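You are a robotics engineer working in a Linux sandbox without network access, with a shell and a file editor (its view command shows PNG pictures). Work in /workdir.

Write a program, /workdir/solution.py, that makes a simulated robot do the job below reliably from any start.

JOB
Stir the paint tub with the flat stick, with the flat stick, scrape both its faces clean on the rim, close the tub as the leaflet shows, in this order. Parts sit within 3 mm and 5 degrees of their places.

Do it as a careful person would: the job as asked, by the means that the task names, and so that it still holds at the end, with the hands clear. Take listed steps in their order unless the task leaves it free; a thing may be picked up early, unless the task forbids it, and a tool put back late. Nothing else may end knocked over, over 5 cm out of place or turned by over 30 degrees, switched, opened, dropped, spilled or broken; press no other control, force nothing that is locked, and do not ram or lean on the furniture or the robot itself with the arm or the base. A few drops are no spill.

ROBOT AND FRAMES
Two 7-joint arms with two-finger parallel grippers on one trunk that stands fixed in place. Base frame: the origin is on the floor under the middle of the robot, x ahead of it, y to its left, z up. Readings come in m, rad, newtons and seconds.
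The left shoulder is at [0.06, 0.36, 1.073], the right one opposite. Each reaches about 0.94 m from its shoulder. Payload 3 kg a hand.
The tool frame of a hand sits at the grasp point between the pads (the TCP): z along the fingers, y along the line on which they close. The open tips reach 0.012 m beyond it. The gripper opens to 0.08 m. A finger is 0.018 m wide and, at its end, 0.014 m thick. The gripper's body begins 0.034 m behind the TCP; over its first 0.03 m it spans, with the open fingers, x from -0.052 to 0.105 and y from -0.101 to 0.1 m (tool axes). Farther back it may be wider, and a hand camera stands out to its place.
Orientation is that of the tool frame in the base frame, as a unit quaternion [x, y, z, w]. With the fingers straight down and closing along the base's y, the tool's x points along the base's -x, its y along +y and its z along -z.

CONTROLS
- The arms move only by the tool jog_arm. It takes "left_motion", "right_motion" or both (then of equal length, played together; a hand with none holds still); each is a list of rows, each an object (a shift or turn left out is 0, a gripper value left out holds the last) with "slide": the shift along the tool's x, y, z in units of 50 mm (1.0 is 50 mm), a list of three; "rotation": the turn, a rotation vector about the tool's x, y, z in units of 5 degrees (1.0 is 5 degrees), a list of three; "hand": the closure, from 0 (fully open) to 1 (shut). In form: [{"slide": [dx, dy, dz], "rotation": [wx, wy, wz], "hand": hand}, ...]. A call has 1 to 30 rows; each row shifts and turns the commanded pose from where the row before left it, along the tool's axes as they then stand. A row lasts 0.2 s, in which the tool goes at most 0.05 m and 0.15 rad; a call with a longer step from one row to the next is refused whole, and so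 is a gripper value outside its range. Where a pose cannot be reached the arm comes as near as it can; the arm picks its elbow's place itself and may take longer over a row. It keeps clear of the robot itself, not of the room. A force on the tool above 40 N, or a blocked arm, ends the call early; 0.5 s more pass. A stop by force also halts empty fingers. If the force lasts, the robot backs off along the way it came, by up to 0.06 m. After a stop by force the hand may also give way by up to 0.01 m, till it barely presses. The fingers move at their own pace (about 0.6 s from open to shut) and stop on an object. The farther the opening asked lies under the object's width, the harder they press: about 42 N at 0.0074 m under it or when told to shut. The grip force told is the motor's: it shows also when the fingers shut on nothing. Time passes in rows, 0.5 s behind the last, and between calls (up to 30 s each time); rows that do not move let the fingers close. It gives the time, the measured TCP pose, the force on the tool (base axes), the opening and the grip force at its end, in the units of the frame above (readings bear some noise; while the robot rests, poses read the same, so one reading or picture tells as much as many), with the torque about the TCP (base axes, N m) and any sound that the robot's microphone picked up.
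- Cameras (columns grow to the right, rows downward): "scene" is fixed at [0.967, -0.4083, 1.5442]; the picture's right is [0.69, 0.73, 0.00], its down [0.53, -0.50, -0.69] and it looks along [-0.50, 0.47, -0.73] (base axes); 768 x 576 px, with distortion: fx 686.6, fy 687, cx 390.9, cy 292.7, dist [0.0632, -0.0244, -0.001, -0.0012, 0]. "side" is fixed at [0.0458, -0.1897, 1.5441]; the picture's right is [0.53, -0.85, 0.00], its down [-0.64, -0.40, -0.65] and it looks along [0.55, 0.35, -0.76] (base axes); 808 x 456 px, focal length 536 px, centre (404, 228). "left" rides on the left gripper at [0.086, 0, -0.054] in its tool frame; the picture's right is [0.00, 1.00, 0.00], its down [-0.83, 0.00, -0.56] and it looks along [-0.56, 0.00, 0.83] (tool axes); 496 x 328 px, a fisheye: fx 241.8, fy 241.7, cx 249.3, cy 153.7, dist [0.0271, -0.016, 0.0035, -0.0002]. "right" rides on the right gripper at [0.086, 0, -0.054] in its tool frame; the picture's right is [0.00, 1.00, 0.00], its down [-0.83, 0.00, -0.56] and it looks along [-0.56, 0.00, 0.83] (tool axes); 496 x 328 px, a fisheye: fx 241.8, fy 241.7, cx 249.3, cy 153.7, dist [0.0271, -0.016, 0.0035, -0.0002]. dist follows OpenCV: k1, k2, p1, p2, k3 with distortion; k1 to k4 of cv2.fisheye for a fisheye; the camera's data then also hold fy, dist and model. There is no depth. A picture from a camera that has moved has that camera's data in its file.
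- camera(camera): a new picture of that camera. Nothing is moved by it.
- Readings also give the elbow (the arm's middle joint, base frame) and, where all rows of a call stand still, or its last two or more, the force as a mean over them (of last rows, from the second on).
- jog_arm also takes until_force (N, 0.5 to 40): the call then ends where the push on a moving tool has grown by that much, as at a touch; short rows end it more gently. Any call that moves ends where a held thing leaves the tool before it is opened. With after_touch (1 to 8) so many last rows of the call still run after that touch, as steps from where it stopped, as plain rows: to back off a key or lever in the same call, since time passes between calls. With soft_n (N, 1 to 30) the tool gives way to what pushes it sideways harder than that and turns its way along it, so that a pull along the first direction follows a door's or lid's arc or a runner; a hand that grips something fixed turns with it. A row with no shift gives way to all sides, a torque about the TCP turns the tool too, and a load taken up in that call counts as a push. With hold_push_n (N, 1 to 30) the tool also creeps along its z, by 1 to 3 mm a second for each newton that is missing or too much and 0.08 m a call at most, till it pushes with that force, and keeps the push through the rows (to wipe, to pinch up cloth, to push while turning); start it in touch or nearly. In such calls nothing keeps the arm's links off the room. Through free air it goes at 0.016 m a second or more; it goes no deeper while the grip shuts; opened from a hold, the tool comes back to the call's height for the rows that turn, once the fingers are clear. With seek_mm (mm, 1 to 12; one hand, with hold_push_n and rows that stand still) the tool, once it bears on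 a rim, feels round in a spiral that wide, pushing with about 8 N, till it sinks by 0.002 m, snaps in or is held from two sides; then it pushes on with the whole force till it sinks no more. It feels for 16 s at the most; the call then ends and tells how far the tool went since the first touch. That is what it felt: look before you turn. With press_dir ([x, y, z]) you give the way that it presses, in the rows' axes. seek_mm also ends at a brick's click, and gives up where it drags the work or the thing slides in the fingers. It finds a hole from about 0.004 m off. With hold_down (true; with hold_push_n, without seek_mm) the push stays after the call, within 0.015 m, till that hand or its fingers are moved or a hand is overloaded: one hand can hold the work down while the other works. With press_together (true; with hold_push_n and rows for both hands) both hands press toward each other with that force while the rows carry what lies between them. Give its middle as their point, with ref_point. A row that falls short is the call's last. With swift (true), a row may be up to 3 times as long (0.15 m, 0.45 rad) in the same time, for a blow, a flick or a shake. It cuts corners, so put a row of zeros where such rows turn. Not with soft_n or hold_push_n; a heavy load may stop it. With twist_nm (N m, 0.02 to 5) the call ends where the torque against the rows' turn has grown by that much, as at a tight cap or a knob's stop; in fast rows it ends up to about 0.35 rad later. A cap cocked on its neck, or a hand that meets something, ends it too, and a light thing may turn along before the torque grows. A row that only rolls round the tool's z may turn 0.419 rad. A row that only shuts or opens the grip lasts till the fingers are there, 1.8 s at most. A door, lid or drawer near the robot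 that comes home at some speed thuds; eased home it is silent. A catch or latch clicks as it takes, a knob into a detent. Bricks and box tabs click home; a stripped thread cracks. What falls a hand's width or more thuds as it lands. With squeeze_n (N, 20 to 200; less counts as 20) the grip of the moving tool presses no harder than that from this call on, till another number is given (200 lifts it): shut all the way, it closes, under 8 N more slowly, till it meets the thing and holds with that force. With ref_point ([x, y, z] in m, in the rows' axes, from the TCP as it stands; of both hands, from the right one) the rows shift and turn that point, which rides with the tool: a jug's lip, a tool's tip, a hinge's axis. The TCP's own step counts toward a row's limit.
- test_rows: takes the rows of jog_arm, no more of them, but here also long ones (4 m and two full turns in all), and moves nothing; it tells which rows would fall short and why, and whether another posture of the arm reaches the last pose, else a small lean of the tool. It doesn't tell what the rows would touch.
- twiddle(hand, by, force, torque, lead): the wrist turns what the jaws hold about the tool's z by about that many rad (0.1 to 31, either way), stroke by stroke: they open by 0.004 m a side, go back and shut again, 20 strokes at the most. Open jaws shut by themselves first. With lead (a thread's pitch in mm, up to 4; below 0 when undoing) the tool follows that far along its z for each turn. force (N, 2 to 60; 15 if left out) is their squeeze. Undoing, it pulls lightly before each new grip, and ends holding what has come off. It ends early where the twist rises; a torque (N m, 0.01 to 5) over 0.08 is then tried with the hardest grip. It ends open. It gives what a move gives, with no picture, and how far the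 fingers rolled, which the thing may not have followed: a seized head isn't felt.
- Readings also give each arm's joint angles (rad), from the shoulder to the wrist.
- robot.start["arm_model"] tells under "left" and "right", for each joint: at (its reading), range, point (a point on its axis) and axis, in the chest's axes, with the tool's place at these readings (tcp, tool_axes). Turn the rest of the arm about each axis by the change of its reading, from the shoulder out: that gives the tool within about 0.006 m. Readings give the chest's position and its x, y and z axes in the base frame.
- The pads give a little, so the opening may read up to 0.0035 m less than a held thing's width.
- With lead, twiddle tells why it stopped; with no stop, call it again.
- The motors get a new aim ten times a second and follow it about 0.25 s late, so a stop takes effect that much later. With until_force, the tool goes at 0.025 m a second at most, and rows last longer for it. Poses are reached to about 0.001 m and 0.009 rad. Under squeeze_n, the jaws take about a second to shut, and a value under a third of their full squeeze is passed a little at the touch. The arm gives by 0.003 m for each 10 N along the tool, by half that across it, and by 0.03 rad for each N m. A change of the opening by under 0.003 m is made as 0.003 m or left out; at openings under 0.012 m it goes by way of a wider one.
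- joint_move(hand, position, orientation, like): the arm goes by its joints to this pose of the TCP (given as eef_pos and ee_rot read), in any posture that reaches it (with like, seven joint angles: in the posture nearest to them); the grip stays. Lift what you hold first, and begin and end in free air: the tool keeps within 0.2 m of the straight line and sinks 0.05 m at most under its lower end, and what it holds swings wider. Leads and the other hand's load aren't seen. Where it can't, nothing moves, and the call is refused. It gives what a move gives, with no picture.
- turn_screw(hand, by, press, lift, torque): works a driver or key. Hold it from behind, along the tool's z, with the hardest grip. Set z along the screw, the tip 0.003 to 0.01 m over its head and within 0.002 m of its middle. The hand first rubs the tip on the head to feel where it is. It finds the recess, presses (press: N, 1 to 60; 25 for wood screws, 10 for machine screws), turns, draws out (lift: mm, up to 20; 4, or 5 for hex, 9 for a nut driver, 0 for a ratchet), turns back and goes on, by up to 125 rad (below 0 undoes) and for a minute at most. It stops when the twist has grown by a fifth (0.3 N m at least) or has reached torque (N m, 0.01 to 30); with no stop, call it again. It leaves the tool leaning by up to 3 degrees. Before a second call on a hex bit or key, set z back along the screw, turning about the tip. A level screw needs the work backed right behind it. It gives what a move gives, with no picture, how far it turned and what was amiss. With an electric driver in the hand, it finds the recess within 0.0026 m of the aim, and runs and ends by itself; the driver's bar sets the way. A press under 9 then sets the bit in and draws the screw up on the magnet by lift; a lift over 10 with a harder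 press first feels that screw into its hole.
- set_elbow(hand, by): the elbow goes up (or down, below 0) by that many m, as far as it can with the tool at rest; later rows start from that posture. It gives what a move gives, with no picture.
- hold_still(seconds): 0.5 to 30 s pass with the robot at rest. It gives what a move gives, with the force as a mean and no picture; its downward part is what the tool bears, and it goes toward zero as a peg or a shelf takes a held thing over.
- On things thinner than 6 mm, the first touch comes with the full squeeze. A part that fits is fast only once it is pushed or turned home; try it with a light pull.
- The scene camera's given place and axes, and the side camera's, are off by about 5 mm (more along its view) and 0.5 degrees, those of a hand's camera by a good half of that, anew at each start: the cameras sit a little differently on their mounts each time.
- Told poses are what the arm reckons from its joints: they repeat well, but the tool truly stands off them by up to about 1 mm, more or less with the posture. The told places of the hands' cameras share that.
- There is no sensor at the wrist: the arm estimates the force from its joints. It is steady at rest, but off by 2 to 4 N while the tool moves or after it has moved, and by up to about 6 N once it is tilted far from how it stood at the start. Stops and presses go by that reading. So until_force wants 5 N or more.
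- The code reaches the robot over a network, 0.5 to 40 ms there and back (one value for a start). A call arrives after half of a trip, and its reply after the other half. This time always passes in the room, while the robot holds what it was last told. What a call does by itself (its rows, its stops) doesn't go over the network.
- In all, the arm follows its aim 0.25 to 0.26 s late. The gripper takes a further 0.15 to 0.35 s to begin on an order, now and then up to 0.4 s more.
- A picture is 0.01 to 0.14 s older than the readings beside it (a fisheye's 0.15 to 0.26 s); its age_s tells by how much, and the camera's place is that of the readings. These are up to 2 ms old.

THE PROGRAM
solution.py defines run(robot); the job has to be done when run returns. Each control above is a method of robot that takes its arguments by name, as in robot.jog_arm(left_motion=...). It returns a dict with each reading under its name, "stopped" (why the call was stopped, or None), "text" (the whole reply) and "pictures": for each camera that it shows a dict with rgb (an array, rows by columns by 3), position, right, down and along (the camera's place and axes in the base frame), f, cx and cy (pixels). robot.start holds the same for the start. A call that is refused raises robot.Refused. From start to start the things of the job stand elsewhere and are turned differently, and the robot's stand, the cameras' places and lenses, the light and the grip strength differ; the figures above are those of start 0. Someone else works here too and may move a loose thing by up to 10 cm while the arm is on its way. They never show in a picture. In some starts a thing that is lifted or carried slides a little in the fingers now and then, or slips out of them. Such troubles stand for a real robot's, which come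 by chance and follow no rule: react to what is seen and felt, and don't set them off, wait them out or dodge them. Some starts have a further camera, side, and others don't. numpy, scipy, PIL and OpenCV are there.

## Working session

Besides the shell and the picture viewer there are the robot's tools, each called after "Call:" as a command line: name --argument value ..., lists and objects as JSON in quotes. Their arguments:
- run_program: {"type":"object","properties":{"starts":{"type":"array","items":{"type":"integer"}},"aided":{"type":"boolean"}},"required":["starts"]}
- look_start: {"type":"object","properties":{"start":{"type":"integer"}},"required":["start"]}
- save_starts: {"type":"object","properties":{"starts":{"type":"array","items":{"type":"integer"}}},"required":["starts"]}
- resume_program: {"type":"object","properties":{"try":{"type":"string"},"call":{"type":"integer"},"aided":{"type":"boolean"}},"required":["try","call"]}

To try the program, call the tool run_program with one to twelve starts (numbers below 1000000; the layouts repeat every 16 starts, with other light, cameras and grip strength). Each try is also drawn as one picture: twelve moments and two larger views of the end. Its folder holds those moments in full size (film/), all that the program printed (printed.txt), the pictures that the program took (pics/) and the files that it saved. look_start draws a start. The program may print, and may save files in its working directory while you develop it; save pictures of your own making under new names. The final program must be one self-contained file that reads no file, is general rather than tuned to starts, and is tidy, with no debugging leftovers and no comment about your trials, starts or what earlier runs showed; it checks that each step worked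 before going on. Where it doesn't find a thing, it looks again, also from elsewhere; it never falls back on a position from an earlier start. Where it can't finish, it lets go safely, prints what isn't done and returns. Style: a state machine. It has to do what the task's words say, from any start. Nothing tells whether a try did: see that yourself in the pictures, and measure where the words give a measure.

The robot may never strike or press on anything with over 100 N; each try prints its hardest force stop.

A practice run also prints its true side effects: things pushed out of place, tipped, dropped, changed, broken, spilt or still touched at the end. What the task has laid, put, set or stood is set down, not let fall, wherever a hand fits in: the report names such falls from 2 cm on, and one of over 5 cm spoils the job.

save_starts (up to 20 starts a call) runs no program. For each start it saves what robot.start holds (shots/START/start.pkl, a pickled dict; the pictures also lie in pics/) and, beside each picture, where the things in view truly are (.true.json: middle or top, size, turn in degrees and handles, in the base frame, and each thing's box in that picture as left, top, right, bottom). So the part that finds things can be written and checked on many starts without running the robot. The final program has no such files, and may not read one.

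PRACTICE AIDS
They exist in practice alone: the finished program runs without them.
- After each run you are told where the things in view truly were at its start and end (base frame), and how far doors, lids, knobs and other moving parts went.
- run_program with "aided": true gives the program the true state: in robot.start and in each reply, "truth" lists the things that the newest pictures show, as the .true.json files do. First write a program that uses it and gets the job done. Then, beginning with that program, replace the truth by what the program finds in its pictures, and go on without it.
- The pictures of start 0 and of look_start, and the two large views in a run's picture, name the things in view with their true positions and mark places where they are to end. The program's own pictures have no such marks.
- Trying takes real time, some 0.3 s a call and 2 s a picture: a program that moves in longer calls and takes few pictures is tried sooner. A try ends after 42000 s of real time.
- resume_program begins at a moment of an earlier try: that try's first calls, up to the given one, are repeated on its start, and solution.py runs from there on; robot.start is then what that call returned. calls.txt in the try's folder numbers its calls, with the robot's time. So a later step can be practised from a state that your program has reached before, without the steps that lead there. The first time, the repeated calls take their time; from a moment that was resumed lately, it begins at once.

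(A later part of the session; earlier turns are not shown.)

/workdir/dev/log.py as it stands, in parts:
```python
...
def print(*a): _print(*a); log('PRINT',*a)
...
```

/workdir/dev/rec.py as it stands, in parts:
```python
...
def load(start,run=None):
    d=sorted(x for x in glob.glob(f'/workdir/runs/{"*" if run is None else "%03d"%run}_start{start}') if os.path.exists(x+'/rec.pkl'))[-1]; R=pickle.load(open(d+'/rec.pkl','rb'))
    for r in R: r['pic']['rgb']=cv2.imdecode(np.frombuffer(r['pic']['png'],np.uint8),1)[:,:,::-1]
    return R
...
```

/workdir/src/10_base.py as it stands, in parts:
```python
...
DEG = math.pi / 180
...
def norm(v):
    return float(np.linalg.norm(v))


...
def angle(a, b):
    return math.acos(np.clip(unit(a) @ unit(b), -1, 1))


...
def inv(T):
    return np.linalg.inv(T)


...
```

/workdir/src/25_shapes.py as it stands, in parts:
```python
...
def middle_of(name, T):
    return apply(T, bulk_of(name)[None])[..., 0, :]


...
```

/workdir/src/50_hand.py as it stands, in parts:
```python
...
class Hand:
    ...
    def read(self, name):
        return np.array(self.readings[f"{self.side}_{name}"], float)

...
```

```bash
cd /workdir; cat src/80_job.py; for f in mk.sh lg.sh ed.py rp.py rec.py log.py; do echo "--- $f"; cat dev/$f; done
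```

```text
# ---------------------------------------------------------------- the job

STIR, SCRAPE, PUT_BACK = "stir the paint", "scrape the stick", "put the stick back"
STIR_TURNS = 14
# The long strokes dip the stick's tip again, so short ones follow.
STROKES = [(face, length) for length in (LONG_STROKE, SHORT_STROKE, SHORT_STROKE) for face in (1, -1)]
TRIES_A_STEP = 8


class Job:
    """The state machine. Each state is a method that gives the next state, or None at the end."""

    def __init__(self, robot):
        self.world = World()
        readings = dict(robot.start)
        self.hands = [Hand(robot, side, self.world, readings) for side in ("left", "right")]
        self.hands[0].other, self.hands[1].other = self.hands[::-1]
        self.sight = Sight(self.world, self.hands)
        self.todo = [STIR, SCRAPE, PUT_BACK, *PARTS]
        self.surveyed = False
        self.hand = self.hands[0]
        self.handy = None
        self.stick_in_glass = None
        self.tries = 0

    def run(self):
        state = self.survey
        while state:
            try:
                state = state()
            except Trouble as trouble:
                print(f"Trying again: {trouble}.")
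                self.tries += 1
                state = self.recover if self.tries < TRIES_A_STEP else self.give_up

    def done(self):
        self.todo.pop(0)
        self.tries = 0
        return self.decide

    # -- states: choosing

    def survey(self):
        for hand in self.hands:
            hand.park()
        self.todo[self.todo.index("ring")] = self.sight.survey()
        self.surveyed = True
        return self.take_stick

    def decide(self):
        if not self.surveyed:
            return self.survey
        if not self.todo:
            return self.finish
        if not self.hand.load:
            return self.review
        if self.hand.load == "stick":
            return {STIR: self.stir, SCRAPE: self.scrape, PUT_BACK: self.put_stick_back}[self.todo[0]]
        return self.lay_part if self.handy else self.fit_part

    def review(self):
        lost = self.sight.review()
        if self.todo[0] == PUT_BACK and "stick" not in lost and self.stick_is_in_glass():
            self.done()
        return self.take_stick if self.todo[0] in (STIR, SCRAPE, PUT_BACK) else self.take_part

    # -- states: the stick

    def take_stick(self):
        self.sight.inspect_stick()
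        S = self.world.things["stick"]
        with self.world.supposing("stick", None):
            take = plan_stick(self.world, self.hands, S)
        self.grasp("stick", take, 0.002)
        S = self.held()
        self.stick_in_glass = self.stick_in_glass or (S, self.world.things["glass"][:3, 3])
        self.carry(*out_of_vessel(self.world, S)[1:], step=0.012)
        return self.decide

    def stir(self):
        self.show_stick()
        if self.grip_height() > min(STICK_GRIP + 0.011 + 0.004 * self.tries, STICK_LAST_GRIP):
            return self.grip_anew
        yaw = self.swing_stick(stick_work(self.world, 0))
        self.sight.find_again(self.hand, "tub")
        middle, circle = over_tub(self.world, yaw, STIR_CLEARANCE), stir_circle(self.world, yaw, 14)
        if self.hand.feel(middle @ inv(self.hand.in_hand), 8, 0.005):
            raise Trouble("the stick met something on its way into the paint")
        self.carry(*circle * STIR_TURNS, middle, step=0.03)
        self.carry(over_tub(self.world, yaw), step=0.012)
        if self.sight.paint_streaky(self.hand):
            raise Trouble("the paint is not even yet")
        return self.done()

    def scrape(self):
        for face, length in STROKES:
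            self.show_stick()
            if self.grip_height() > STICK_LAST_GRIP:
                return self.grip_anew
            yaw = self.swing_stick(stick_work(self.world, face))
            self.sight.find_again(self.hand, "tub")
            inside, near, against, past, away = stroke(self.world, yaw, face, length)
            self.carry(inside, step=0.012)
            if self.hand.feel(near @ inv(self.hand.in_hand), 10, 0.005):
                raise Trouble("the stick met something on its way into the tub")
            self.carry(against, past, away, step=0.006)
            self.carry(over_tub(self.world, yaw))
        for face in (1, -1):
            if wet_share(self.show_stick((face,)), self.held()) > 0.2:
                raise Trouble("the stick is not clean yet")
        return self.done()

    def grip_anew(self):
        self.stand_stick_in_glass()
        self.tries += 1
        return self.decide

    def put_stick_back(self):
        self.stand_stick_in_glass()
        return self.review

    # -- states: the parts

    def take_part(self):
        name = self.todo[0]
        self.sight.inspect_part(name)
        P = self.world.things[name]
        with self.world.supposing(name, None):
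            take, self.handy = plan_take(self.world, self.hands, name, P)
        self.grasp(name, take, part_of(name).width)
        self.hand.glide(shifted(self.hand.pose, LIFT), step=0.015)
        return self.decide

    def lay_part(self):
        hand, name = self.hand, self.hand.load
        self.sight.check_part(hand)
        cost, place, posture = plan_laying(hand, name, hand.in_hand, self.handy)
        if not np.isfinite(cost):
            raise Trouble(f"no place to lay the {name} down")
        hand.travel(shifted(place @ inv(hand.in_hand), LIFT), posture)
        self.carry(shifted(place, 0.025 * Z), step=0.015)
        hand.feel(shifted(place @ inv(hand.in_hand), -0.002 * Z), 5, 0.002)
        self.release(hand.grip + JAW_ROOM)
        self.handy = None
        self.tries += 1
        return self.decide if self.tries < TRIES_A_STEP else self.give_up

    def fit_part(self):
        hand, name = self.hand, self.hand.load
        part = part_of(name)
        self.sight.check_part(hand)
        cost, seat, posture = plan_fitting(hand, name, hand.in_hand)
        if not np.isfinite(cost):
            self.handy = handy_places(self.world, self.hands, name, self.held())
            return self.lay_part
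        hand.travel(shifted(seat @ inv(hand.in_hand), LIFT), posture)
        for look in range(5):
            planned = hand.in_hand
            if not self.sight.find_seat(hand, part.support) and look:
                raise Trouble(f"the {part.support} is not where it was")
            if np.dot(apart(planned, hand.in_hand), [1, 0.05]) > 0.006:
                raise Trouble(f"the {name} has slid in the fingers")
            seat[:3, 3] = seat_of(self.world, name)[:3, 3]
            hover = shifted(seat, (part.entry + 0.006) * Z)
            error = apart(self.held(), hover)[0]
            self.carry(hover, step=0.012)
            hand.settle(hover @ inv(hand.in_hand))
            if error < 0.001:
                break
        self.lower(seat @ inv(hand.in_hand))
        if part.clicks and not self.press():
            raise Trouble(f"the {name} did not click")
        self.release(hand.grip + JAW_ROOM)
        if not self.sight.sits(hand, name, seat):
            raise Trouble(f"the {name} does not sit in its place")
        self.world.stack.append(name)
        return self.done()

    # -- states: trouble and the end

    def recover(self):
        hand = self.hand
        if hand.load and not hand.holds():
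            hand.load = self.handy = None
        self.retreat()
        if hand.load:
            self.sight.find_vessel(hand, "tub")
        return self.decide

    def finish(self):
        for hand in self.hands:
            hand.park()
        print("The paint is stirred, the stick is scraped and the tub is closed.")

    def give_up(self):
        print("Not done:", ", ".join(f"fit the {step}" if kind_of(step) in PARTS else step for step in self.todo))
        for move in (self.retreat, self.put_away, self.set_down, *(hand.park for hand in self.hands)):
            with contextlib.suppress(Trouble):
                move()

    # -- shared moves

    def held(self):
        return self.hand.pose @ self.hand.in_hand

    def carry(self, *places, step=0.025):
        """Moves the held thing through these poses."""
        self.hand.glide(*(np.array(places) @ inv(self.hand.in_hand)), step=step)

    def grasp(self, name, take, width):
        hand = self.hand = take.hand
        hand.other.park()
        hand.jaws(take.opening)
        hand.travel(self.world.things[name] @ take.grasp @ BACK, take.posture)
        for standoff in (pose([0, 0, -0.025]), pose()):
            self.sight.find_again(hand, name)
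            G = self.world.things[name] @ take.grasp
            if hand.feel(G @ standoff, 8, 0.005):
                raise Trouble(f"the {hand.side} hand met something on its way to the {name}")
        hand.settle(G)
        hand.jaws(0)
        if not 0.4 * width < hand.width < width + 0.012:
            hand.jaws(take.opening)
            raise Trouble(f"the {hand.side} hand did not get the {name}")
        hand.load, hand.grip, hand.opening, hand.in_hand = name, hand.width, hand.width, inv(take.grasp)
        if name != "stick":
            with contextlib.suppress(Trouble):
                self.sight.find_again(hand, name, 0.002, 0.1)
            hand.in_hand = inv(hand.pose) @ self.world.things[name]
        del self.world.things[name]

    def release(self, opening):
        hand = self.hand
        self.world.things[hand.load] = self.held()
        hand.load = None
        hand.jaws(opening)
        hand.glide(hand.aim @ BACK, step=0.012)

    def retreat(self):
        """Gets the working hand clear of things, as far as the arm can, and the other hand out of its way."""
        hand = self.hand
        for each in self.hands:
            each.aim = each.pose
        if hand.load:
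            clear = TABLE + (0.118 if hand.load == "stick" else 0.16)
            hand.send([shifted(hand.pose, max(clear - self.held()[2, 3], 0) * Z)], 0.012)
            hand.other.park()
        elif self.world.gap(place_balls(hand.pose, finger_balls(hand.width))) < 0.06:
            hand.jaws(min(max(hand.opening, hand.width + JAW_ROOM), OPEN))
            hand.send([hand.pose @ BACK], 0.012)
            hand.call("hold_still", seconds=3)

    def put_away(self):
        """Brings what the hand holds to the glass, or to a free spot on the table, turned as it is."""
        hand = self.hand
        if hand.load == "stick":
            self.stand_stick_in_glass()
        elif hand.load:
            spots = np.array([[*spot, TABLE + 0.1] for spot in free_spots(self.world)]).reshape(-1, 3)
            hand.go(pose(spots, hand.pose[:3, :3]))

    def set_down(self):
        hand = self.hand
        if hand.load:
            hand.feel(shifted(hand.pose, (TABLE - hand.pose[2, 3]) * Z), 6, 0.005)
            self.release(hand.grip + JAW_ROOM)

    def grip_height(self):
        return inv(self.hand.in_hand)[2, 3]

    def stick_is_in_glass(self):
        S, G = self.world.things["stick"], self.world.things["glass"]
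        return norm((S - G)[:2, 3]) < 0.025 and S[2, 2] > 0.9

    def swing_stick(self, work, turns=SWINGS):
        """Brings the stick, upright, to where the work begins, by the easiest of the turns. Gives its yaw."""
        now = self.held()
        cost, yaw = plan_swing(self.hand, self.hand.in_hand, [now], self.hand.joints, work, turns)
        if not np.isfinite(cost):
            raise Trouble("the stick cannot be worked from this grasp")
        self.carry(*swing(now, work(yaw)[0], (yaw_of(now), yaw)))
        return yaw

    def show_stick(self, faces=(1, -1)):
        """Turns the stick over the tub till the other hand sees one of these faces. Gives the picture."""
        shown = [0.0]
        views = self.sight.watch_stick(self.hand, faces)
        for _ in range(3):
            if views:
                return views[0]
            now = self.held()
            toward = unit((self.hand.other.arm.shoulder - now[:3, 3]) * (X + Y))
            facing = np.max([face * heading(yaw_of(now) + SWINGS + math.pi / 2) @ toward for face in faces], 0)
            self.swing_stick(lambda yaw: [over_tub(self.world, yaw, 0.14)], SWINGS[(facing > 0.5) & (np.abs(SWINGS) > 0.5)])
            views = self.sight.watch_stick(self.hand, faces)
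        raise Trouble("the other hand gets no view of the stick")

    def stand_stick_in_glass(self):
        hand, (S, glass) = self.hand, self.stick_in_glass
        self.sight.find_vessel(hand, "glass")
        way = out_of_vessel(self.world, shifted(S, self.world.things["glass"][:3, 3] - glass))[::-1]
        self.swing_stick(lambda yaw: way, yaw_of(S) - yaw_of(self.held()) + np.array([-2, 0, 2]) * math.pi)
        self.sight.watch_stick(hand)
        self.sight.find_again(hand, "glass")
        if hand.feel(way[1] @ inv(hand.in_hand), 7, 0.005):
            raise Trouble("the stick met something on its way into the glass")
        hand.feel(way[2] @ inv(hand.in_hand), 7, 0.005)
        self.release(STICK_OPENING)

    def lower(self, goal):
        """Lets the held part down onto its seat, feeling for the way in where it comes to rest too high."""
        hand = self.hand
        deep = shifted(hand.aim, (goal[2, 3] - hand.pose[2, 3] - 0.003) * Z)
        hand.feel(deep, 8, 0.003)
        if hand.pose[2, 3] - goal[2, 3] > 0.003:
            down = hand.aim[:3, :3].T @ -Z
            hand.jog([{}] * 5, hold_push_n=8, seek_mm=4, press_dir=down.tolist())
            hand.aim = hand.pose
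            hand.feel(shifted(hand.pose, (goal[2, 3] - hand.pose[2, 3] - 0.003) * Z), 8, 0.003)
        if hand.pose[2, 3] - goal[2, 3] > 0.003:
            raise Trouble(f"the {hand.load} does not go down to its seat")

    def press(self):
        """Pushes the held part straight down, harder and harder, till it clicks. Tells whether it did."""
        hand = self.hand
        unloaded = hand.read("force")[2]
        for _ in range(9):
            clicked = "heard" in hand.send([shifted(hand.aim, -0.003 * Z)], 0.0015)["text"]
            if clicked or hand.read("force")[2] - unloaded > 30:
                break
        hand.send([shifted(hand.pose, -0.001 * Z)], 0.004)
        return clicked


def run(robot):
    Job(robot).run()
--- mk.sh
#!/bin/bash
cd /workdir; (cat src/*.py; sed -n '1,/^def absorb/p' dev/aid.py | head -n -1; cat dev/log.py "$@") > solution.py; python -c "import ast;ast.parse(open('/workdir/solution.py').read())"
--- lg.sh
#!/bin/bash
# lg.sh run start from-pattern count
f=$(ls -d /workdir/runs/*$1_start$2 | tail -1)/log.txt
awk -v p="$3" 'index($0,p){on=1} on' $f | sed -E 's/ +/ /g; s/\[ /[/g; s/ \]/]/g; s/stopped in row ([0-9]+) \([a-z]+ hand\):/stop\1/; s/ real [0-9]+//; s/ 0\.0deg//g' | cut -c1-${5:-170} | head -${4:-60}
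--- ed.py
def sub(p,a,b,c=1):
    p='/workdir/src/'+[f for f in __import__('os').listdir('/workdir/src') if f.startswith(str(p))][0]
    s=open(p).read(); assert s.count(a)>=1,(p,a); open(p,'w').write(s.replace(a,b) if c==0 else s.replace(a,b,c))
def block(p,start,end,new):
    p='/workdir/src/'+[f for f in __import__('os').listdir('/workdir/src') if f.startswith(str(p))][0]
    s=open(p).read(); i=s.index(start); j=s.index(end,i+len(start)) if end else len(s); open(p,'w').write(s[:i]+new+s[j:])
--- rp.py
exec(open('/workdir/dev/rec.py').read())
def replay(start,run=None):
    R=load(start,run)
    for r in R:
        h=FH(r['side']); h.pose=r['tool']; h.width=r['width']; h.camera_error=r['errors'][r['side']]
        if r['load'] and norm(r['holder']-r['tool'])>0.01: h.other=type('O',(),dict(load=r['load'],pose=r['holder'],width=0.002))()
        r['v']=View(r['pic'],h)
        r['w']=World(); r['w'].things=dict(r['things']); r['w'].level=TABLE
    return R
def e3(n,P,T): return '%s %.1f'%(np.round((middle_of(n,P)-middle_of(n,T))*1000,1),angle(P[:3,2],T[:3,2])/DEG)
--- rec.py
exec(open('/workdir/dev/common.py').read())
def load(start,run=None):
    d=sorted(x for x in glob.glob(f'/workdir/runs/{"*" if run is None else "%03d"%run}_start{start}') if os.path.exists(x+'/rec.pkl'))[-1]; R=pickle.load(open(d+'/rec.pkl','rb'))
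    for r in R: r['pic']['rgb']=cv2.imdecode(np.frombuffer(r['pic']['png'],np.uint8),1)[:,:,::-1]
    return R
def sheet(ims,labels,cols=4,scale=1.0,out='/workdir/my/m.png'):
    ims=[cv2.resize(np.ascontiguousarray(i),None,fx=scale,fy=scale,interpolation=cv2.INTER_CUBIC if scale>1 else cv2.INTER_AREA) for i in ims]
    h=max(i.shape[0] for i in ims); w=max(i.shape[1] for i in ims); rows=(len(ims)+cols-1)//cols
    M=np.zeros((rows*h,cols*w,3),np.uint8)
    for k,(im,l) in enumerate(zip(ims,labels)):
        cv2.putText(im,str(l),(4,14),0,0.45,(0,255,0),1); M[k//cols*h:k//cols*h+im.shape[0],k%cols*w:k%cols*w+im.shape[1]]=im
    cv2.imwrite(out,M)
def show(rs,cols=4,scale=1.0): sheet([r['pic']['rgb'][:,:,::-1].copy() for r in rs],[r['tag'] for r in rs],cols,scale)
def tagged(R,*tags): return [r for r in R if r['tag'].startswith(tags)]
class FH:
    def __init__(s,side): s.side=side; s.camera_error=pose(); s.load=None; s.other=s if 0 else type('O',(),dict(load=None))()
def views_of(R):
    H={k:FH(k) for k in('left','right')}
    for r in R:
        h=H[r['side']]; h.pose=r['tool']; h.width=r['width']; r['v']=View(r['pic'],h)
    return H
def draw(w,v,poses,k=2,centre=None,size=None,out=400,mask=False):
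    if centre is None: M=np.array([[1/k,0,-.5+.5/k],[0,1/k,-.5+.5/k]]); shape=(496*k,328*k)
    else:
        u=v.project(centre); s=size/norm(centre-v.eye)*242; M=np.array([[2*s/out,0,u[0]-s],[0,2*s/out,u[1]-s]]); shape=(out,out)
    im=cv2.warpAffine(bgr(v),M,shape,flags=cv2.INTER_CUBIC|cv2.WARP_INVERSE_MAP)
    if centre is not None: im=(255*(im/max(np.percentile(im,98),1)).clip(0,1)**0.8).astype(np.uint8)
    for n,T in poses.items():
        p,t,seen=(a[0] for a in outline(n,T[None],v.eye,size_of(n)/(10 if centre is not None else 6))); vis=w.in_sight(v,p,n)
        for q,a,b in zip((v.project(p)-M[:,2])/M[0,0],seen,vis):
            if a and np.abs(q).max()<5000: cv2.circle(im,(int(q[0]*16),int(q[1]*16)),16,(0,255,0) if b else (0,0,255),-1,cv2.LINE_AA,4)
    return im
def resting_give(name,T): return resting(name,0.01,0.3)
def calibrated(s,run=None):
    R=load(s,run); H=views_of(R); rs=tagged(R,'high','tub')[:12]; vs=[r['v'] for r in rs]
    w=World(); w.things=dict(rs[-1]['truth'])
    P={k:v for k,v in w.things.items() if k not in('tub','leaflet')}
    for _ in range(2): P=refine(w,vs,P,{k:resting_give(k,v) for k,v in P.items()},cameras=list(H.values()))
    return R,H,w,vs
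def hr_map(views,T,hs,rs,side,w=None,name=None):
    M=np.zeros((len(hs),len(rs))); N=M.copy()
    for v in views:
        e=apply(inv(T),v.eye[None])[0]; a0=math.atan2(e[1],e[0])
        a=a0+side
        out=heading(a); p=rs[None,:,None,None]*out+hs[:,None,None,None]*Z; t=np.broadcast_to(np.cross(Z,out),p.shape)
        p=p@T[:3,:3].T+T[:3,3]; t=t@T[:3,:3].T
        ac,al=v.pixel_steps(p,t); g=np.linalg.norm(v.sample(v.tone,p+0.6*ac)-v.sample(v.tone,p-0.6*ac),axis=-1); ok=v.shows(p)
        M+=(np.minimum(g,0.3)*ok).sum(-1); N+=ok.sum(-1)
    return M/np.maximum(N,1)
--- log.py

import pickle as _pickle, traceback as _tb, time as _t, sys as _sys
REC=[]; _LOG=[]; _TRUTH={}; _JOB=[]; _print=print; _T0=_t.time()
def log(*a): _LOG.append(' '.join(map(str,a)))
def print(*a): _print(*a); log('PRINT',*a)
def _note(rep):
    for t in rep.get('truth',()):
        if t['name']=='leaflet':
            if t['centre'][0]<0.9: _TRUTH['leaflet']=true_pose(t)
        elif t['name'] in NAMES: _TRUTH[{'ring':'purple ring'}.get(NAMES[t['name']],NAMES[t['name']])]=true_pose(t)
def _err(n,P):
    if n not in _TRUTH or P is None: return ''
    T=_TRUTH[n]; a=angle(P[:3,2],T[:3,2])/DEG
    return 'err %s %.1fdeg'%(np.round((middle_of(n,P)-middle_of(n,T))*1000,1),a)
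def _wrap(name):
    f=getattr(Job,name)
    def g(self,*a,**k):
        _JOB[:]=[self]; log('>',name,self.todo[:1],'t',self.hand.readings['time_s'],'real %.0f'%(_t.time()-_T0)); return f(self,*a,**k)
    setattr(Job,name,g)
for _n in ('survey','review','take_stick','stir','scrape','grip_anew','put_stick_back','take_part','lay_part','fit_part','recover','finish','give_up'): _wrap(_n)
_grasp=Job.grasp
def _g(self,name,take,width):
    G=self.world.things[name]@take.grasp
    log('   take',take.hand.side,'cost %.2f'%take.cost,'lean',round(math.atan2(take.grasp[2,0],-take.grasp[2,2])/DEG),'skew',round(math.asin(min(1,abs(take.grasp[2,1])))/DEG),'roll',round(math.asin(G[2,1])/DEG),'staged' if self.handy else '')
    _grasp(self,name,take,width); log('   width',self.hand.width,'grip',self.hand.read('grasp_force'))
Job.grasp=_g
_call=Hand.call
def _c(self,control,**a):
    r=_call(self,control,**a)
    extra=[x for x in r['text'].split('\n') if x and not x.startswith(('left_','right_','time_s','chest','left joints','right joints'))]
    if r['stopped'] or extra: log('      %s t %.1f'%(self.side[0],r['time_s']),self.pose[:3,3],'F',self.read('force'),'w',self.width,str(r['stopped'])[:50] if r['stopped'] else '',[e[:160] for e in extra if not (r['stopped'] and r['stopped'] in e)] or '')
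    return r
Hand.call=_c
def _look(self):
    rep=self.robot.camera(camera=self.side); _note(rep); pic=dict(rep['pictures'][self.side]); v=View(pic,self)
    f=_sys._getframe(1); chain=[]
    while f and len(chain)<12: chain.append(f.f_code.co_name); f=f.f_back
    tag=next((c for c in chain if c in('overview','inspect_stick','inspect_part','find_again','watch_stick','find_vessel','paint_streaky','sits','survey')),None) or ('find_seat' if 'find_seat' in chain else chain[0])
    pic['png']=cv2.imencode('.png',pic.pop('rgb')[:,:,::-1])[1].tobytes(); J=_JOB[0]; v.index=len(REC)
    REC.append(dict(tag=tag+' '+str(J.todo[0] if J.todo else ''),side=self.side,pic=pic,tool=self.pose,width=self.width,load=J.hand.load,in_hand=J.hand.in_hand,holder=J.hand.pose,truth=dict(_TRUTH),things=dict(self.world.things),errors={h.side:h.camera_error for h in J.hands},time=self.readings['time_s']))
    return v
Hand.look=_look
def _ix(views): return '#%d-%d'%(views[0].index,views[-1].index) if len(views)>1 else '#%d'%views[0].index if views else '#'
_fit=fit
def fit(world,views,name,*a,**k):
    P,s=_fit(world,views,name,*a,**k); log('      fit',_ix(views),name,'%.2f'%s,np.round(P[:3,3],4),_err(name,P)); return P,s
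_so=Sight.settle_on
def _s(self,views,name,T,*a,**k):
    P,s=_so(self,views,name,T,*a,**k); log('      settle',_ix(views),name,'%.2f'%s,'moved',np.round((middle_of(name,P)-middle_of(name,T))*1000,1),'%.1fdeg'%(angle(P[:3,2],T[:3,2])/DEG),_err(name,P)); return P,s
Sight.settle_on=_s
def _spy(name):
    f=globals()[name]
    def g(*a,**k):
        r=f(*a,**k); log('      '+name,'%.3f'%r); return r
    globals()[name]=g
for _n in ('pale_share','wet_share','hollowness'): _spy(_n)
_ws=Sight.watch_stick
def _w(self,hand,*a):
    r=_ws(self,hand,*a); G=inv(hand.in_hand); log('      stick grip',np.round(G[:3,3]*1000,1),'lean %.1f'%(math.atan2(G[2,0],-G[2,2])/DEG),'' if r else 'NO VIEW'); return r
Sight.watch_stick=_w
_cp=Sight.check_part
def _k(self,hand):
    T=hand.in_hand; v=_cp(self,hand); P=hand.pose@T; log('      held #%d was %.2f'%(v.index,match(self.world,[v],hand.load,P[None])[0]),_err(hand.load,P),'CHANGED %s %.0fdeg'%(np.round((hand.in_hand-T)[:3,3]*1000,1),apart(T,hand.in_hand)[1]/DEG) if hand.in_hand is not T else ''); return v
Sight.check_part=_k
_run=run
def run(robot):
    try: _run(robot)
    except Exception: print(_tb.format_exc())
    finally:
        _pickle.dump(REC,open('rec.pkl','wb')); open('log.txt','w').write('\n'.join(_LOG)+'\n')
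```

```bash
cd /workdir; for s in 48 49; do echo "=== $s"; dev/lg.sh 020 $s "> take_part ['cap']" 45 200; done; cat dev/common.py
```

```text
=== 48
> take_part ['cap'] t 1026.5
 fit #143-144 cap 0.55 [0.709 -0.0732 0.7484] err [-0.5 0.4 0.4] 178.1deg
 hollowness -0.012
 hollowness 0.694
 take left cost 2.16 lean 90 skew 0 roll 0 
 settle #145 cap 0.77 moved [1.4 -0.5 0.] 1.6deg err [0.9 -0.1 0.4] 0.3deg
 settle #146 cap 0.75 moved [0.7 -0.2 0.] 1.4deg err [1.6 -0.3 0.4] 1.0deg
 settle #147 cap 0.45 moved [1.5 0.3 0.] 1.4deg err [1.1 -0.1 -0.6] 72.6deg
 width 0.016 grip 30.8
> fit_part ['cap'] t 1055.7
 fit #148 cap 0.66 [0.709 -0.0921 0.819] err [1.4 1. 1.5] 76.5deg
 held #148 was 0.45 err [1.3 -0.2 -0.3] 77.5deg CHANGED [1.2 -0.3 -0.3] 9deg
 fit #149 cap 0.62 [0.5752 0.0269 0.9435] err [10.4 4.6 -7.9] 16.0deg
 held #149 was 0.53 err [-0.3 -1.5 2.1] 9.2deg 
 settle #149 spout 0.62 moved [0.5 -1.8 0.] err [0.5 -0.1 -0.5]
 fit #150 cap 0.71 [0.5761 0.025 0.8947] err [11.2 4.8 -8.8] 15.9deg
 held #150 was 0.64 err [0.1 -1.3 2.3] 9.2deg 
 settle #150 spout 0.00 moved [0. 0. 0.] err [0.5 -0.1 -0.5]
PRINT Trying again: the spout is not where it was.
> recover ['cap'] t 1065.7
 fit #151-153 tub 0.53 [0.561 0.0183 0.746] err [0. 1.3 -0.]
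> fit_part ['cap'] t 1083.1
 fit #154 cap 0.67 [0.576 0.026 0.8953] err [11.2 5.9 -9.2] 15.2deg
 held #154 was 0.63 err [0.2 -1.3 1.3] 9.2deg 
 fit #155 cap 0.59 [0.5667 0.0327 0.9474] err [3.2 8.6 -5.] 15.4deg
 held #155 was 0.67 err [0.5 -1.6 1.7] 8.9deg 
 settle #155 spout 0.64 moved [0.3 -0.6 0.] err [1.1 0.2 -0.5]
 fit #156 cap 0.67 [0.566 0.035 0.8953] err [3.9 11.6 -9.2] 16.5deg
 held #156 was 0.69 err [1.4 -1.5 1.4] 8.9deg 
 settle #156 spout 0.00 moved [0. 0. 0.] err [1.1 0.2 -0.5]
PRINT Trying again: the spout is not where it was.
> recover ['cap'] t 1088.0
 fit #157 tub 0.00 [0.561 0.0183 0.746] err [0. 1.3 -0.]
 fit #157 tub 0.10 [0.6621 0.087 0.746] err [101.1 70. 0.]
PRINT Trying again: the tub is nowhere to be seen.
> recover ['cap'] t 1088.9
 fit #158 tub 0.00 [0.561 0.0183 0.746] err [0. 1.3 -0.]
 fit #158 tub 0.13 [0.6715 0.1017 0.746] err [110.5 84.7 0.]
PRINT Trying again: the tub is nowhere to be seen.
> recover ['cap'] t 1090.5
 fit #159 tub 0.00 [0.561 0.0183 0.746] err [0. 1.3 -0.]
 fit #159 tub 0.14 [0.6609 0.0864 0.746] err [99.9 69.4 0.]
PRINT Trying again: the tub is nowhere to be seen.
> recover ['cap'] t 1092.1
 fit #160 tub 0.00 [0.561 0.0183 0.746] err [0. 1.3 -0.]
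=== 49
> take_part ['cap'] t 840.1
 fit #127-128 cap 0.78 [0.7683 0.0544 0.7484] err [0.7 1.4 0.4] 0.9deg
 hollowness 0.474
 hollowness 0.131
 take left cost 2.23 lean 80 skew 0 roll 0 
 settle #129 cap 0.79 moved [-0.8 -1.7 0.] 0.6deg err [-0.2 -0.3 0.4] 0.3deg
 settle #130 cap 0.74 moved [-0.2 -0.3 0.] 0.2deg err [-0.4 -0.7 0.4] 0.1deg
 settle #131 cap 0.54 moved [-0.4 0. 0.] 2.4deg err [-0.8 -0.7 -0.6] 89.3deg
 width 0.0163 grip 29.0
> fit_part ['cap'] t 866.9
 fit #132 cap 0.68 [0.7638 0.0452 0.8038] err [-4.2 -9.7 -9.9] 90.6deg
 held #132 was 0.73 err [-0.3 -1.5 -0.3] 89.3deg 
 fit #133 cap 0.79 [0.5187 0.0261 0.9434] err [7.4 4.6 -10.9] 21.4deg
 held #133 was 0.56 err [-0.2 0.3 -1.] 1.9deg CHANGED [-6.8 -0.1 14.2] 23deg
 settle #133 spout 0.65 moved [-0.3 -3.4 0.] err [-1.7 -1.8 -0.5]
PRINT Trying again: the cap has slid in the fingers.
> recover ['cap'] t 872.1
 fit #134-136 tub 0.56 [0.5101 0.0185 0.746] err [0.1 0.5 -0.]
> fit_part ['cap'] t 889.9
 fit #137 cap 0.83 [0.5208 0.027 0.9415] err [9.3 4.8 -13.9] 21.0deg
 held #137 was 0.80 err [8. 4. -11.5] 21.2deg 
 fit #138 cap 0.83 [0.5078 0.0175 0.9547] err [3.9 -1.3 -11.8] 23.2deg
 held #138 was 0.80 err [3.6 -1.4 -14.] 22.9deg 
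 settle #138 spout 0.65 moved [-1.8 0.8 0.] err [-3.8 -0.2 -0.5]
 fit #139 cap 0.84 [0.5075 0.0173 0.8979] err [5.4 -1.4 -21.6] 22.6deg
 held #139 was 0.78 err [3.8 -1. -14.3] 22.9deg 
 settle #139 spout 0.62 moved [3. 0.4 0.] err [-0.8 0.2 -0.5]
 fit #140 cap 0.83 [0.5108 0.018 0.8996] err [4.7 -1.9 -19.9] 22.5deg
 held #140 was 0.79 err [3.1 -1.5 -14.2] 22.9deg 
 settle #140 spout 0.78 moved [-0. 0.2 0.] err [-0.8 0.4 -0.5]
 l t 900.9 [0.5009 0.0212 0.9158] F [1.4 -2.4 -0.4] w 0.0163 stop9 the force on the too 
 l t 918.0 [0.5011 0.0211 0.9155] F [1. -1.5 6.] w 0.0163 ['the left tool went since the first touch: [0.0001, 0.0001, -0.0003]']
 l t 919.1 [0.5006 0.0216 0.9156] F [1.1 -2. -0.1] w 0.0163 stop3 the force on the too 
PRINT Trying again: the cap does not go down to its seat.
> recover ['cap'] t 919.1
 fit #141-143 tub 0.56 [0.5112 0.0186 0.746] err [1.2 0.6 -0.]
> fit_part ['cap'] t 935.1
 fit #144 cap 0.85 [0.5094 0.0186 0.8936] err [4.4 -2.2 -19.9] 19.1deg
 held #144 was 0.79 err [3.4 -1.8 -14.1] 18.8deg 
PRINT Trying again: no clear way for the left arm.
> recover ['cap'] t 935.1
 fit #145-147 tub 0.58 [0.5096 0.0181 0.746] err [-0.4 0.1 -0.]
> fit_part ['cap'] t 953.0
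 fit #148 cap 0.83 [0.5124 0.0183 0.8957] err [6. -1.3 -19.] 10.9deg
 held #148 was 0.82 err [3.8 -1.1 -14.5] 18.8deg 
import sys,pickle,glob,json,os,time
for f in sorted(glob.glob('/workdir/src/[0-9]*.py')): exec(compile(open(f).read(),f,'exec'))
def start(i): return pickle.load(open(f'/workdir/shots/{i}/start.pkl','rb'))
def true(i):
    d={}
    for f in glob.glob(f'/workdir/shots/{i}/pics/*.true.json'):
        for t in json.load(open(f))['things']: d[t['name']]=t
    return d
def loadpic(f):
    j=json.load(open(f[:-4]+'.json')); j['rgb']=cv2.imread(f)[:,:,::-1]; return j
def bgr(v): return np.ascontiguousarray(np.clip(v.rgb[:,:,::-1],0,255)).astype(np.uint8)
np.set_printoptions(precision=4,suppress=True,linewidth=200)
```

```bash
cd /workdir; for s in 52; do echo "=== $s"; dev/lg.sh 020 $s "> take_part ['lid']" 150 170; done
```

```text
=== 52
> take_part ['lid'] t 376.4
 fit #44-45 lid 0.69 [0.4133 -0.0086 0.74] err [-1.7 -0.6 0.5]
 take right cost 0.00 lean 0 skew 0 roll 0 
 settle #46 lid 0.73 moved [0. -0.2 0.] err [-1.6 -0.8 0.5]
 settle #47 lid 0.70 moved [-0.4 0.5 0.] err [-2. -0.3 0.5]
 settle #48 lid 0.41 moved [0.6 0.4 0.] err [-1.4 0.1 -0.5]
 width 0.033 grip 37.7
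> fit_part ['lid'] t 396.9
 fit #49 lid 0.37 [0.4161 -0.0104 0.8098] err [-1.5 0. 0.8] 18.4deg
 held #49 was 0.23 err [-1.5 0.9 0.1] 0.1deg 
 fit #50 lid 0.56 [0.6104 0.1182 0.8854] err [-0.3 0.2 -2.1] 1.6deg
 held #50 was 0.39 err [-0.7 1.2 0.] CHANGED [-0.7 -0.8 2.1] 2deg
 settle #50 tub 0.54 moved [-0.7 -0.5 -0.] err [-1. 1.5 -0.]
 fit #51 lid 0.55 [0.6089 0.1188 0.8343] err [-0.4 -0.6 -1.2] 1.2deg
 held #51 was 0.50 err [0.4 -1. -2.4] 2.0deg 
 settle #51 tub 0.59 moved [0.1 -0.2 0.] err [-0.9 1.3 -0.]
 r t 409.6 [0.6085 0.1193 0.844] F [-4. -6.2 17.9] w 0.0354 ['heard: snap']
 settle #52 lid 0.64 moved [-0.6 0.3 -1.8] 0.6deg err [-1.5 -0.3 -2.3] 0.6deg
> review ['purple ring'] t 413.4
> take_part ['purple ring'] t 421.2
 fit #56-57 purple ring 0.64 [0.55 0.23 0.74] err [1. -1. 0.5]
 take right cost 0.04 lean 0 skew 0 roll 0 
 settle #58 purple ring 0.78 moved [-2.9 1.6 0.] err [-1.9 0.5 0.5]
 settle #59 purple ring 0.77 moved [0.7 0. 0.] err [-1.3 0.6 0.5]
 settle #60 purple ring 0.73 moved [0.3 0.2 0.] err [-0.9 0.7 -0.5]
 width 0.0469 grip 37.4
> fit_part ['purple ring'] t 457.9
 fit #61 purple ring 0.78 [0.5479 0.2316 0.8098] err [-1.1 0.6 0.3] 0.1deg
 held #61 was 0.77 err [-0.8 0.5 0.] 
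 fit #62 purple ring 0.84 [0.6082 0.1187 0.8988] err [-0.9 0.6 0.3] 0.2deg
 held #62 was 0.82 err [-0.6 0.5 0.4] 0.2deg 
 settle #62 lid 0.61 moved [1. 0.7 0.] err [-0.5 0.2 -0.5]
 fit #63 purple ring 0.78 [0.6098 0.1192 0.8658] err [-1.2 0.2 0.3] 0.2deg
 held #63 was 0.79 err [-1.5 0. 0.1] 0.2deg 
 settle #63 lid 0.66 moved [0.5 -0.2 0.] err [-0.1 0. -0.5]
 r t 466.9 [0.6101 0.119 0.8423] F [-1.5 1.4 0.4] w 0.0469 stop14 the force on the t 
 settle #64 purple ring 0.74 moved [-0.1 -0.2 -0.7] 1.0deg err [-1.2 -0.2 -1.7] 1.0deg
> review ['sieve'] t 469.6
> take_part ['sieve'] t 477.5
 fit #68-69 sieve 0.35 [0.6135 0.0023 0.74] err [-1.5 0.3 0.]
 take left cost 0.06 lean -10 skew 0 roll 0 
 settle #70 sieve 0.59 moved [1.7 -0.5 0.] err [0.2 -0.2 0.]
 settle #71 sieve 0.60 moved [-0.8 0.6 0.] err [-0.6 0.4 0.]
 settle #72 sieve 0.47 moved [-1.3 0.1 0.] err [-1.9 -0.5 0.]
 width 0.0286 grip 38.2
> fit_part ['sieve'] t 504.9
 fit #73 sieve 0.70 [0.6162 0.0069 0.8078] err [1.2 3.8 -2.2] 0.4deg
 held #73 was 0.53 err [-1.9 -0.2 -0.1] CHANGED [-4.7 -0.5 2.9] 1deg
 fit #74 sieve 0.74 [0.6101 0.1192 0.907] err [2.1 4.1 -2.] 0.9deg
 held #74 was 0.74 err [2.1 3.7 -1.8] 1.2deg 
 settle #74 lid 0.69 moved [-0.4 -0.2 0.] err [-0.5 -0.1 -0.5]
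 fit #75 sieve 0.70 [0.609 0.1183 0.8661] err [1.1 3.3 -1.9] 1.0deg
 held #75 was 0.69 err [1.4 3.8 -2.] 1.3deg 
 settle #75 lid 0.58 moved [0.5 0. 0.] err [0.1 -0.1 -0.5]
 l t 512.3 [0.6081 0.1149 0.8933] F [-0.5 0.2 0.8] w 0.0286 stop6 the force on the too 
 l t 529.5 [0.605 0.1172 0.8913] F [2.9 -0.2 8.6] w 0.0279 ['the left tool went since the first touch: [-0.0029, 0.0023, -0.002]']
 l t 530.7 [0.6068 0.1176 0.8911] F [-0.1 0.7 1.] w 0.0279 stop4 the force on the too 
PRINT Trying again: the sieve does not go down to its seat.
> recover ['sieve'] t 530.7
 fit #76 tub 0.55 [0.6091 0.1185 0.746] err [-0.9 -0.5 -0.]
> fit_part ['sieve'] t 532.1
 fit #77 sieve 0.66 [0.6018 0.1121 0.9042] err [2.2 3.5 -0.9] 41.0deg
 held #77 was 0.20 err [5.1 7.1 -4.4] 21.6deg CHANGED [10. 1.1 -6.6] 22deg
 fit #78 sieve 0.58 [0.611 0.1194 0.9063] err [4.2 1.2 -0.7] 0.9deg
 held #78 was 0.57 err [2.9 1.3 -0.3] 0.2deg 
 settle #78 lid 0.64 moved [-0.6 -0.1 0.] err [-0.4 -0.1 -0.5]
 fit #79 sieve 0.49 [0.6106 0.1195 0.8651] err [3.5 1.4 -0.9] 0.5deg
 held #79 was 0.45 err [2.3 1.2 -0.3] 0.2deg 
 settle #79 lid 0.63 moved [0.1 0.2 0.] err [-0.4 0.1 -0.5]
 l t 541.3 [0.6052 0.1166 0.8723] F [0.2 0. 1.2] w 0.0279 stop11 the force on the to 
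 l t 558.5 [0.6088 0.1197 0.8727] F [-6.4 -2.2 8.6] w 0.0279 ['the left tool went since the first touch: [0.0036, 0.0031, 0.0006]']
 l t 559.6 [0.6074 0.1181 0.8725] F [-2.7 -0.2 1.6] w 0.0279 stop3 the force on the too 
PRINT Trying again: the sieve does not go down to its seat.
> recover ['sieve'] t 559.6
 fit #80-81 tub 0.57 [0.6094 0.1188 0.746] err [-0.6 0.8 -0.]
> fit_part ['sieve'] t 575.3
 fit #82 sieve 0.65 [0.6173 0.1204 0.8999] err [3. 1.4 -0.2] 2.4deg
 held #82 was 0.42 err [0.8 0.9 -0.4] 4.7deg CHANGED [-3.2 -0.4 1.7] 5deg
 fit #83 sieve 0.56 [0.6096 0.1188 0.9058] err [3.9 2.6 -2.3] 5.6deg
 held #83 was 0.64 err [2.7 2.1 -1.] 0.9deg 
 settle #83 lid 0.69 moved [0.2 -0.9 0.] err [0. 0.5 -0.5]
 fit #84 sieve 0.67 [0.611 0.1179 0.8661] err [2.9 2. -0.9] 0.6deg
 held #84 was 0.60 err [2.6 2.4 -0.8] 0.8deg 
 settle #84 lid 0.64 moved [0.2 0. 0.] err [0.2 0.5 -0.5]
 l t 583.0 [0.6059 0.1151 0.8712] F [2.1 1.6 2.3] w 0.0279 stop11 the force on the to 
 settle #85 sieve 0.62 moved [0.9 0.7 0.] 0.5deg err [1.1 1.2 0.] 0.5deg
> review ['spout'] t 585.8
> take_part ['spout'] t 593.6
 fit #89-90 spout 0.64 [0.8271 0.0287 0.7605] err [-0.9 0.6 0.5] 0.2deg
 take right cost 1.35 lean -60 skew 0 roll 0 
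 settle #91 spout 0.80 moved [-0.7 0.7 0.] 0.3deg err [-1.6 1.3 0.5] 0.5deg
 settle #92 spout 0.80 moved [0.5 -0.4 0.] 0.1deg err [-1.1 0.9 0.5] 0.4deg
 settle #93 spout 0.49 moved [0.5 -0.4 0.] 0.1deg err [4.4 -2.1 -0.5] 34.6deg
 width 0.0405 grip 37.5
> fit_part ['spout'] t 620.3
 fit #94 spout 0.67 [0.8231 0.0254 0.8286] err [11.6 3.9 -5.4] 131.1deg
 held #94 was 0.54 err [15.2 7.3 0.2] 133.6deg 
 fit #95 spout 0.61 [0.6097 0.1153 0.9227] err [-0.2 2.7 4.2] 20.2deg
 held #95 was 0.67 err [-0.6 0.3 -0.4] 0.2deg 
 settle #95 lid 0.51 moved [-1.9 -2.6 0.] err [-1.7 -1.1 -0.5]
 fit #96 spout 0.46 [0.6101 0.1231 0.8719] err [-0.2 5.4 5.3] 6.2deg
 held #96 was 0.53 err [-1.5 0.3 -0.4] 0.2deg 
 settle #96 lid 0.45 moved [0.1 1.4 0.] err [-1.7 0.4 -0.5]
 fit #97 spout 0.53 [0.61 0.1217 0.8707] err [1.7 6.9 4.] 8.2deg
 held #97 was 0.52 err [-0.8 0.1 -0.4] 0.2deg 
 settle #97 lid 0.46 moved [0.1 0.1 0.] err [-1.6 0.5 -0.5]
 r t 638.6 [0.609 0.1176 0.8601] F [-8.5 -3.5 21.8] w 0.0405 ['heard: snap']
 settle #98 spout 0.70 moved [0.7 1.7 -0.] 0.5deg err [-0.9 2.2 -0.5] 0.5deg
> review ['cap'] t 642.5
> take_part ['cap'] t 652.2
 fit #102-103 cap 0.79 [0.5844 -0.0624 0.7484] err [-1.1 -0.8 0.4] 0.1deg
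 hollowness 0.258
 hollowness 0.003
 take left cost 0.67 lean -50 skew 0 roll 0 
 settle #104 cap 0.63 moved [1.5 0.1 0.] 0.1deg err [0.4 -0.7 0.4] 0.2deg
 settle #105 cap 0.68 moved [-0.2 -0.3 0.] err [0.2 -1. 0.4] 0.2deg
 settle #106 cap 0.49 moved [0. -1.9 0.] 2.7deg err [0.2 -1.9 -0.6] 125.5deg
 width 0.016 grip 37.8
> fit_part ['cap'] t 680.2
 fit #107 cap 0.75 [0.5854 -0.0628 0.8152] err [-1.1 -1.1 -3.6] 124.1deg
 held #107 was 0.50 err [-0.5 -2.5 -0.4] 126.5deg CHANGED [-2.6 -1.9 2.3] 3deg
 fit #108 cap 0.66 [0.6097 0.1153 0.9536] err [1.7 -4.2 1.] 7.3deg
 held #108 was 0.61 err [1.3 -2.5 0.4] 1.1deg 
 settle #108 spout 0.78 moved [1.5 -1.1 0.] err [0.6 1. -0.5]
 fit #109 cap 0.53 [0.61 0.1183 0.9057] err [0.4 1.7 0.6] 18.4deg
 held #109 was 0.62 err [1.5 -2.3 0.6] 1.1deg 
 settle #109 spout 0.56 moved [0.3 -1.1 0.] err [0.8 -0.1 -0.5]
 l t 693.2 [0.608 0.1259 0.8996] F [0.6 -1.7 3.2] w 0.016 stop9 the force on the too 
 l t 697.8 [0.6085 0.1248 0.898] F [-3. -3.6 27.9] w 0.016 ['heard: snap']
 settle #110 cap 0.45 moved [0.1 0.7 -0.6] 0.8deg err [0.9 0.6 -1.1] 0.8deg
> finish [] t 702.0
PRINT The paint is stirred, the stick is scraped and the tub is closed.
```

```bash
cd /workdir; ls runs; cat > /tmp/s.py <<'E'
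exec(open('/workdir/dev/rp.py').read())
for run,starts in ((20,range(48,54)),(19,range(32,48)),(18,range(0,48))):
  for s in starts:
    if not glob.glob(f'/workdir/runs/{run:03d}_start{s}/rec.pkl'): continue
    R=pickle.load(open(f'/workdir/runs/{run:03d}_start{s}/rec.pkl','rb'))
    last=None;out=[]
    for k,r in enumerate(R):
        n=r.get('load')
        if not n or n not in r['truth']: last=None; continue
        T=r['truth'][n]
        if T[2,2]<0.97: continue
        H=inv(r['holder'])@T; m=middle_of(n,H)*1000; ax=H[:3,2]
        if last is not None and last[0]==n and (norm(m-last[1])>2.5 or angle(ax,last[2])>3*DEG): out.append('%s#%d %s %.0fdeg'%(n,k,np.round(m-last[1]),angle(ax,last[2])/DEG))
        last=(n,m,ax)
    print(run,s,out)
E
python /tmp/s.py
```

```text
002_start11
003_start6
004_start6
005_start9
006_start9
007_start9
008_start9
009_start1
010_start9
011_start9
012_start9
013_start9
014_start0
015_start16
016_start17
016_start18
016_start19
016_start20
016_start21
016_start22
017_start32
017_start33
017_start34
017_start35
017_start36
017_start37
017_start38
017_start39
018_start40
018_start41
018_start42
018_start43
018_start44
018_start45
018_start46
018_start47
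019_start48
020_start48
020_start49
020_start50
020_start51
020_start52
020_start53
20 48 ['lid#78 [0. 1. 0.] 4deg', 'spout#134 [-3. -1.  2.] 20deg', 'spout#135 [ 2.  0. -2.] 9deg', 'spout#136 [-1.  0.  0.] 7deg']
20 49 ['sieve#97 [3. 1. 1.] 17deg', 'sieve#102 [ 2.  0. -3.] 18deg', 'sieve#108 [-0. -0. -3.] 18deg', 'cap#149 [-0.  0. -0.] 35deg']
20 50 ['cap#148 [-0.  1.  1.] 24deg']
20 51 []
20 52 ['sieve#78 [ 3.  1. -4.] 23deg', 'sieve#80 [-2.  0.  1.] 5deg']
20 53 []
18 40 []
18 41 []
18 42 []
18 43 []
18 44 []
18 45 []
18 46 []
18 47 []
```

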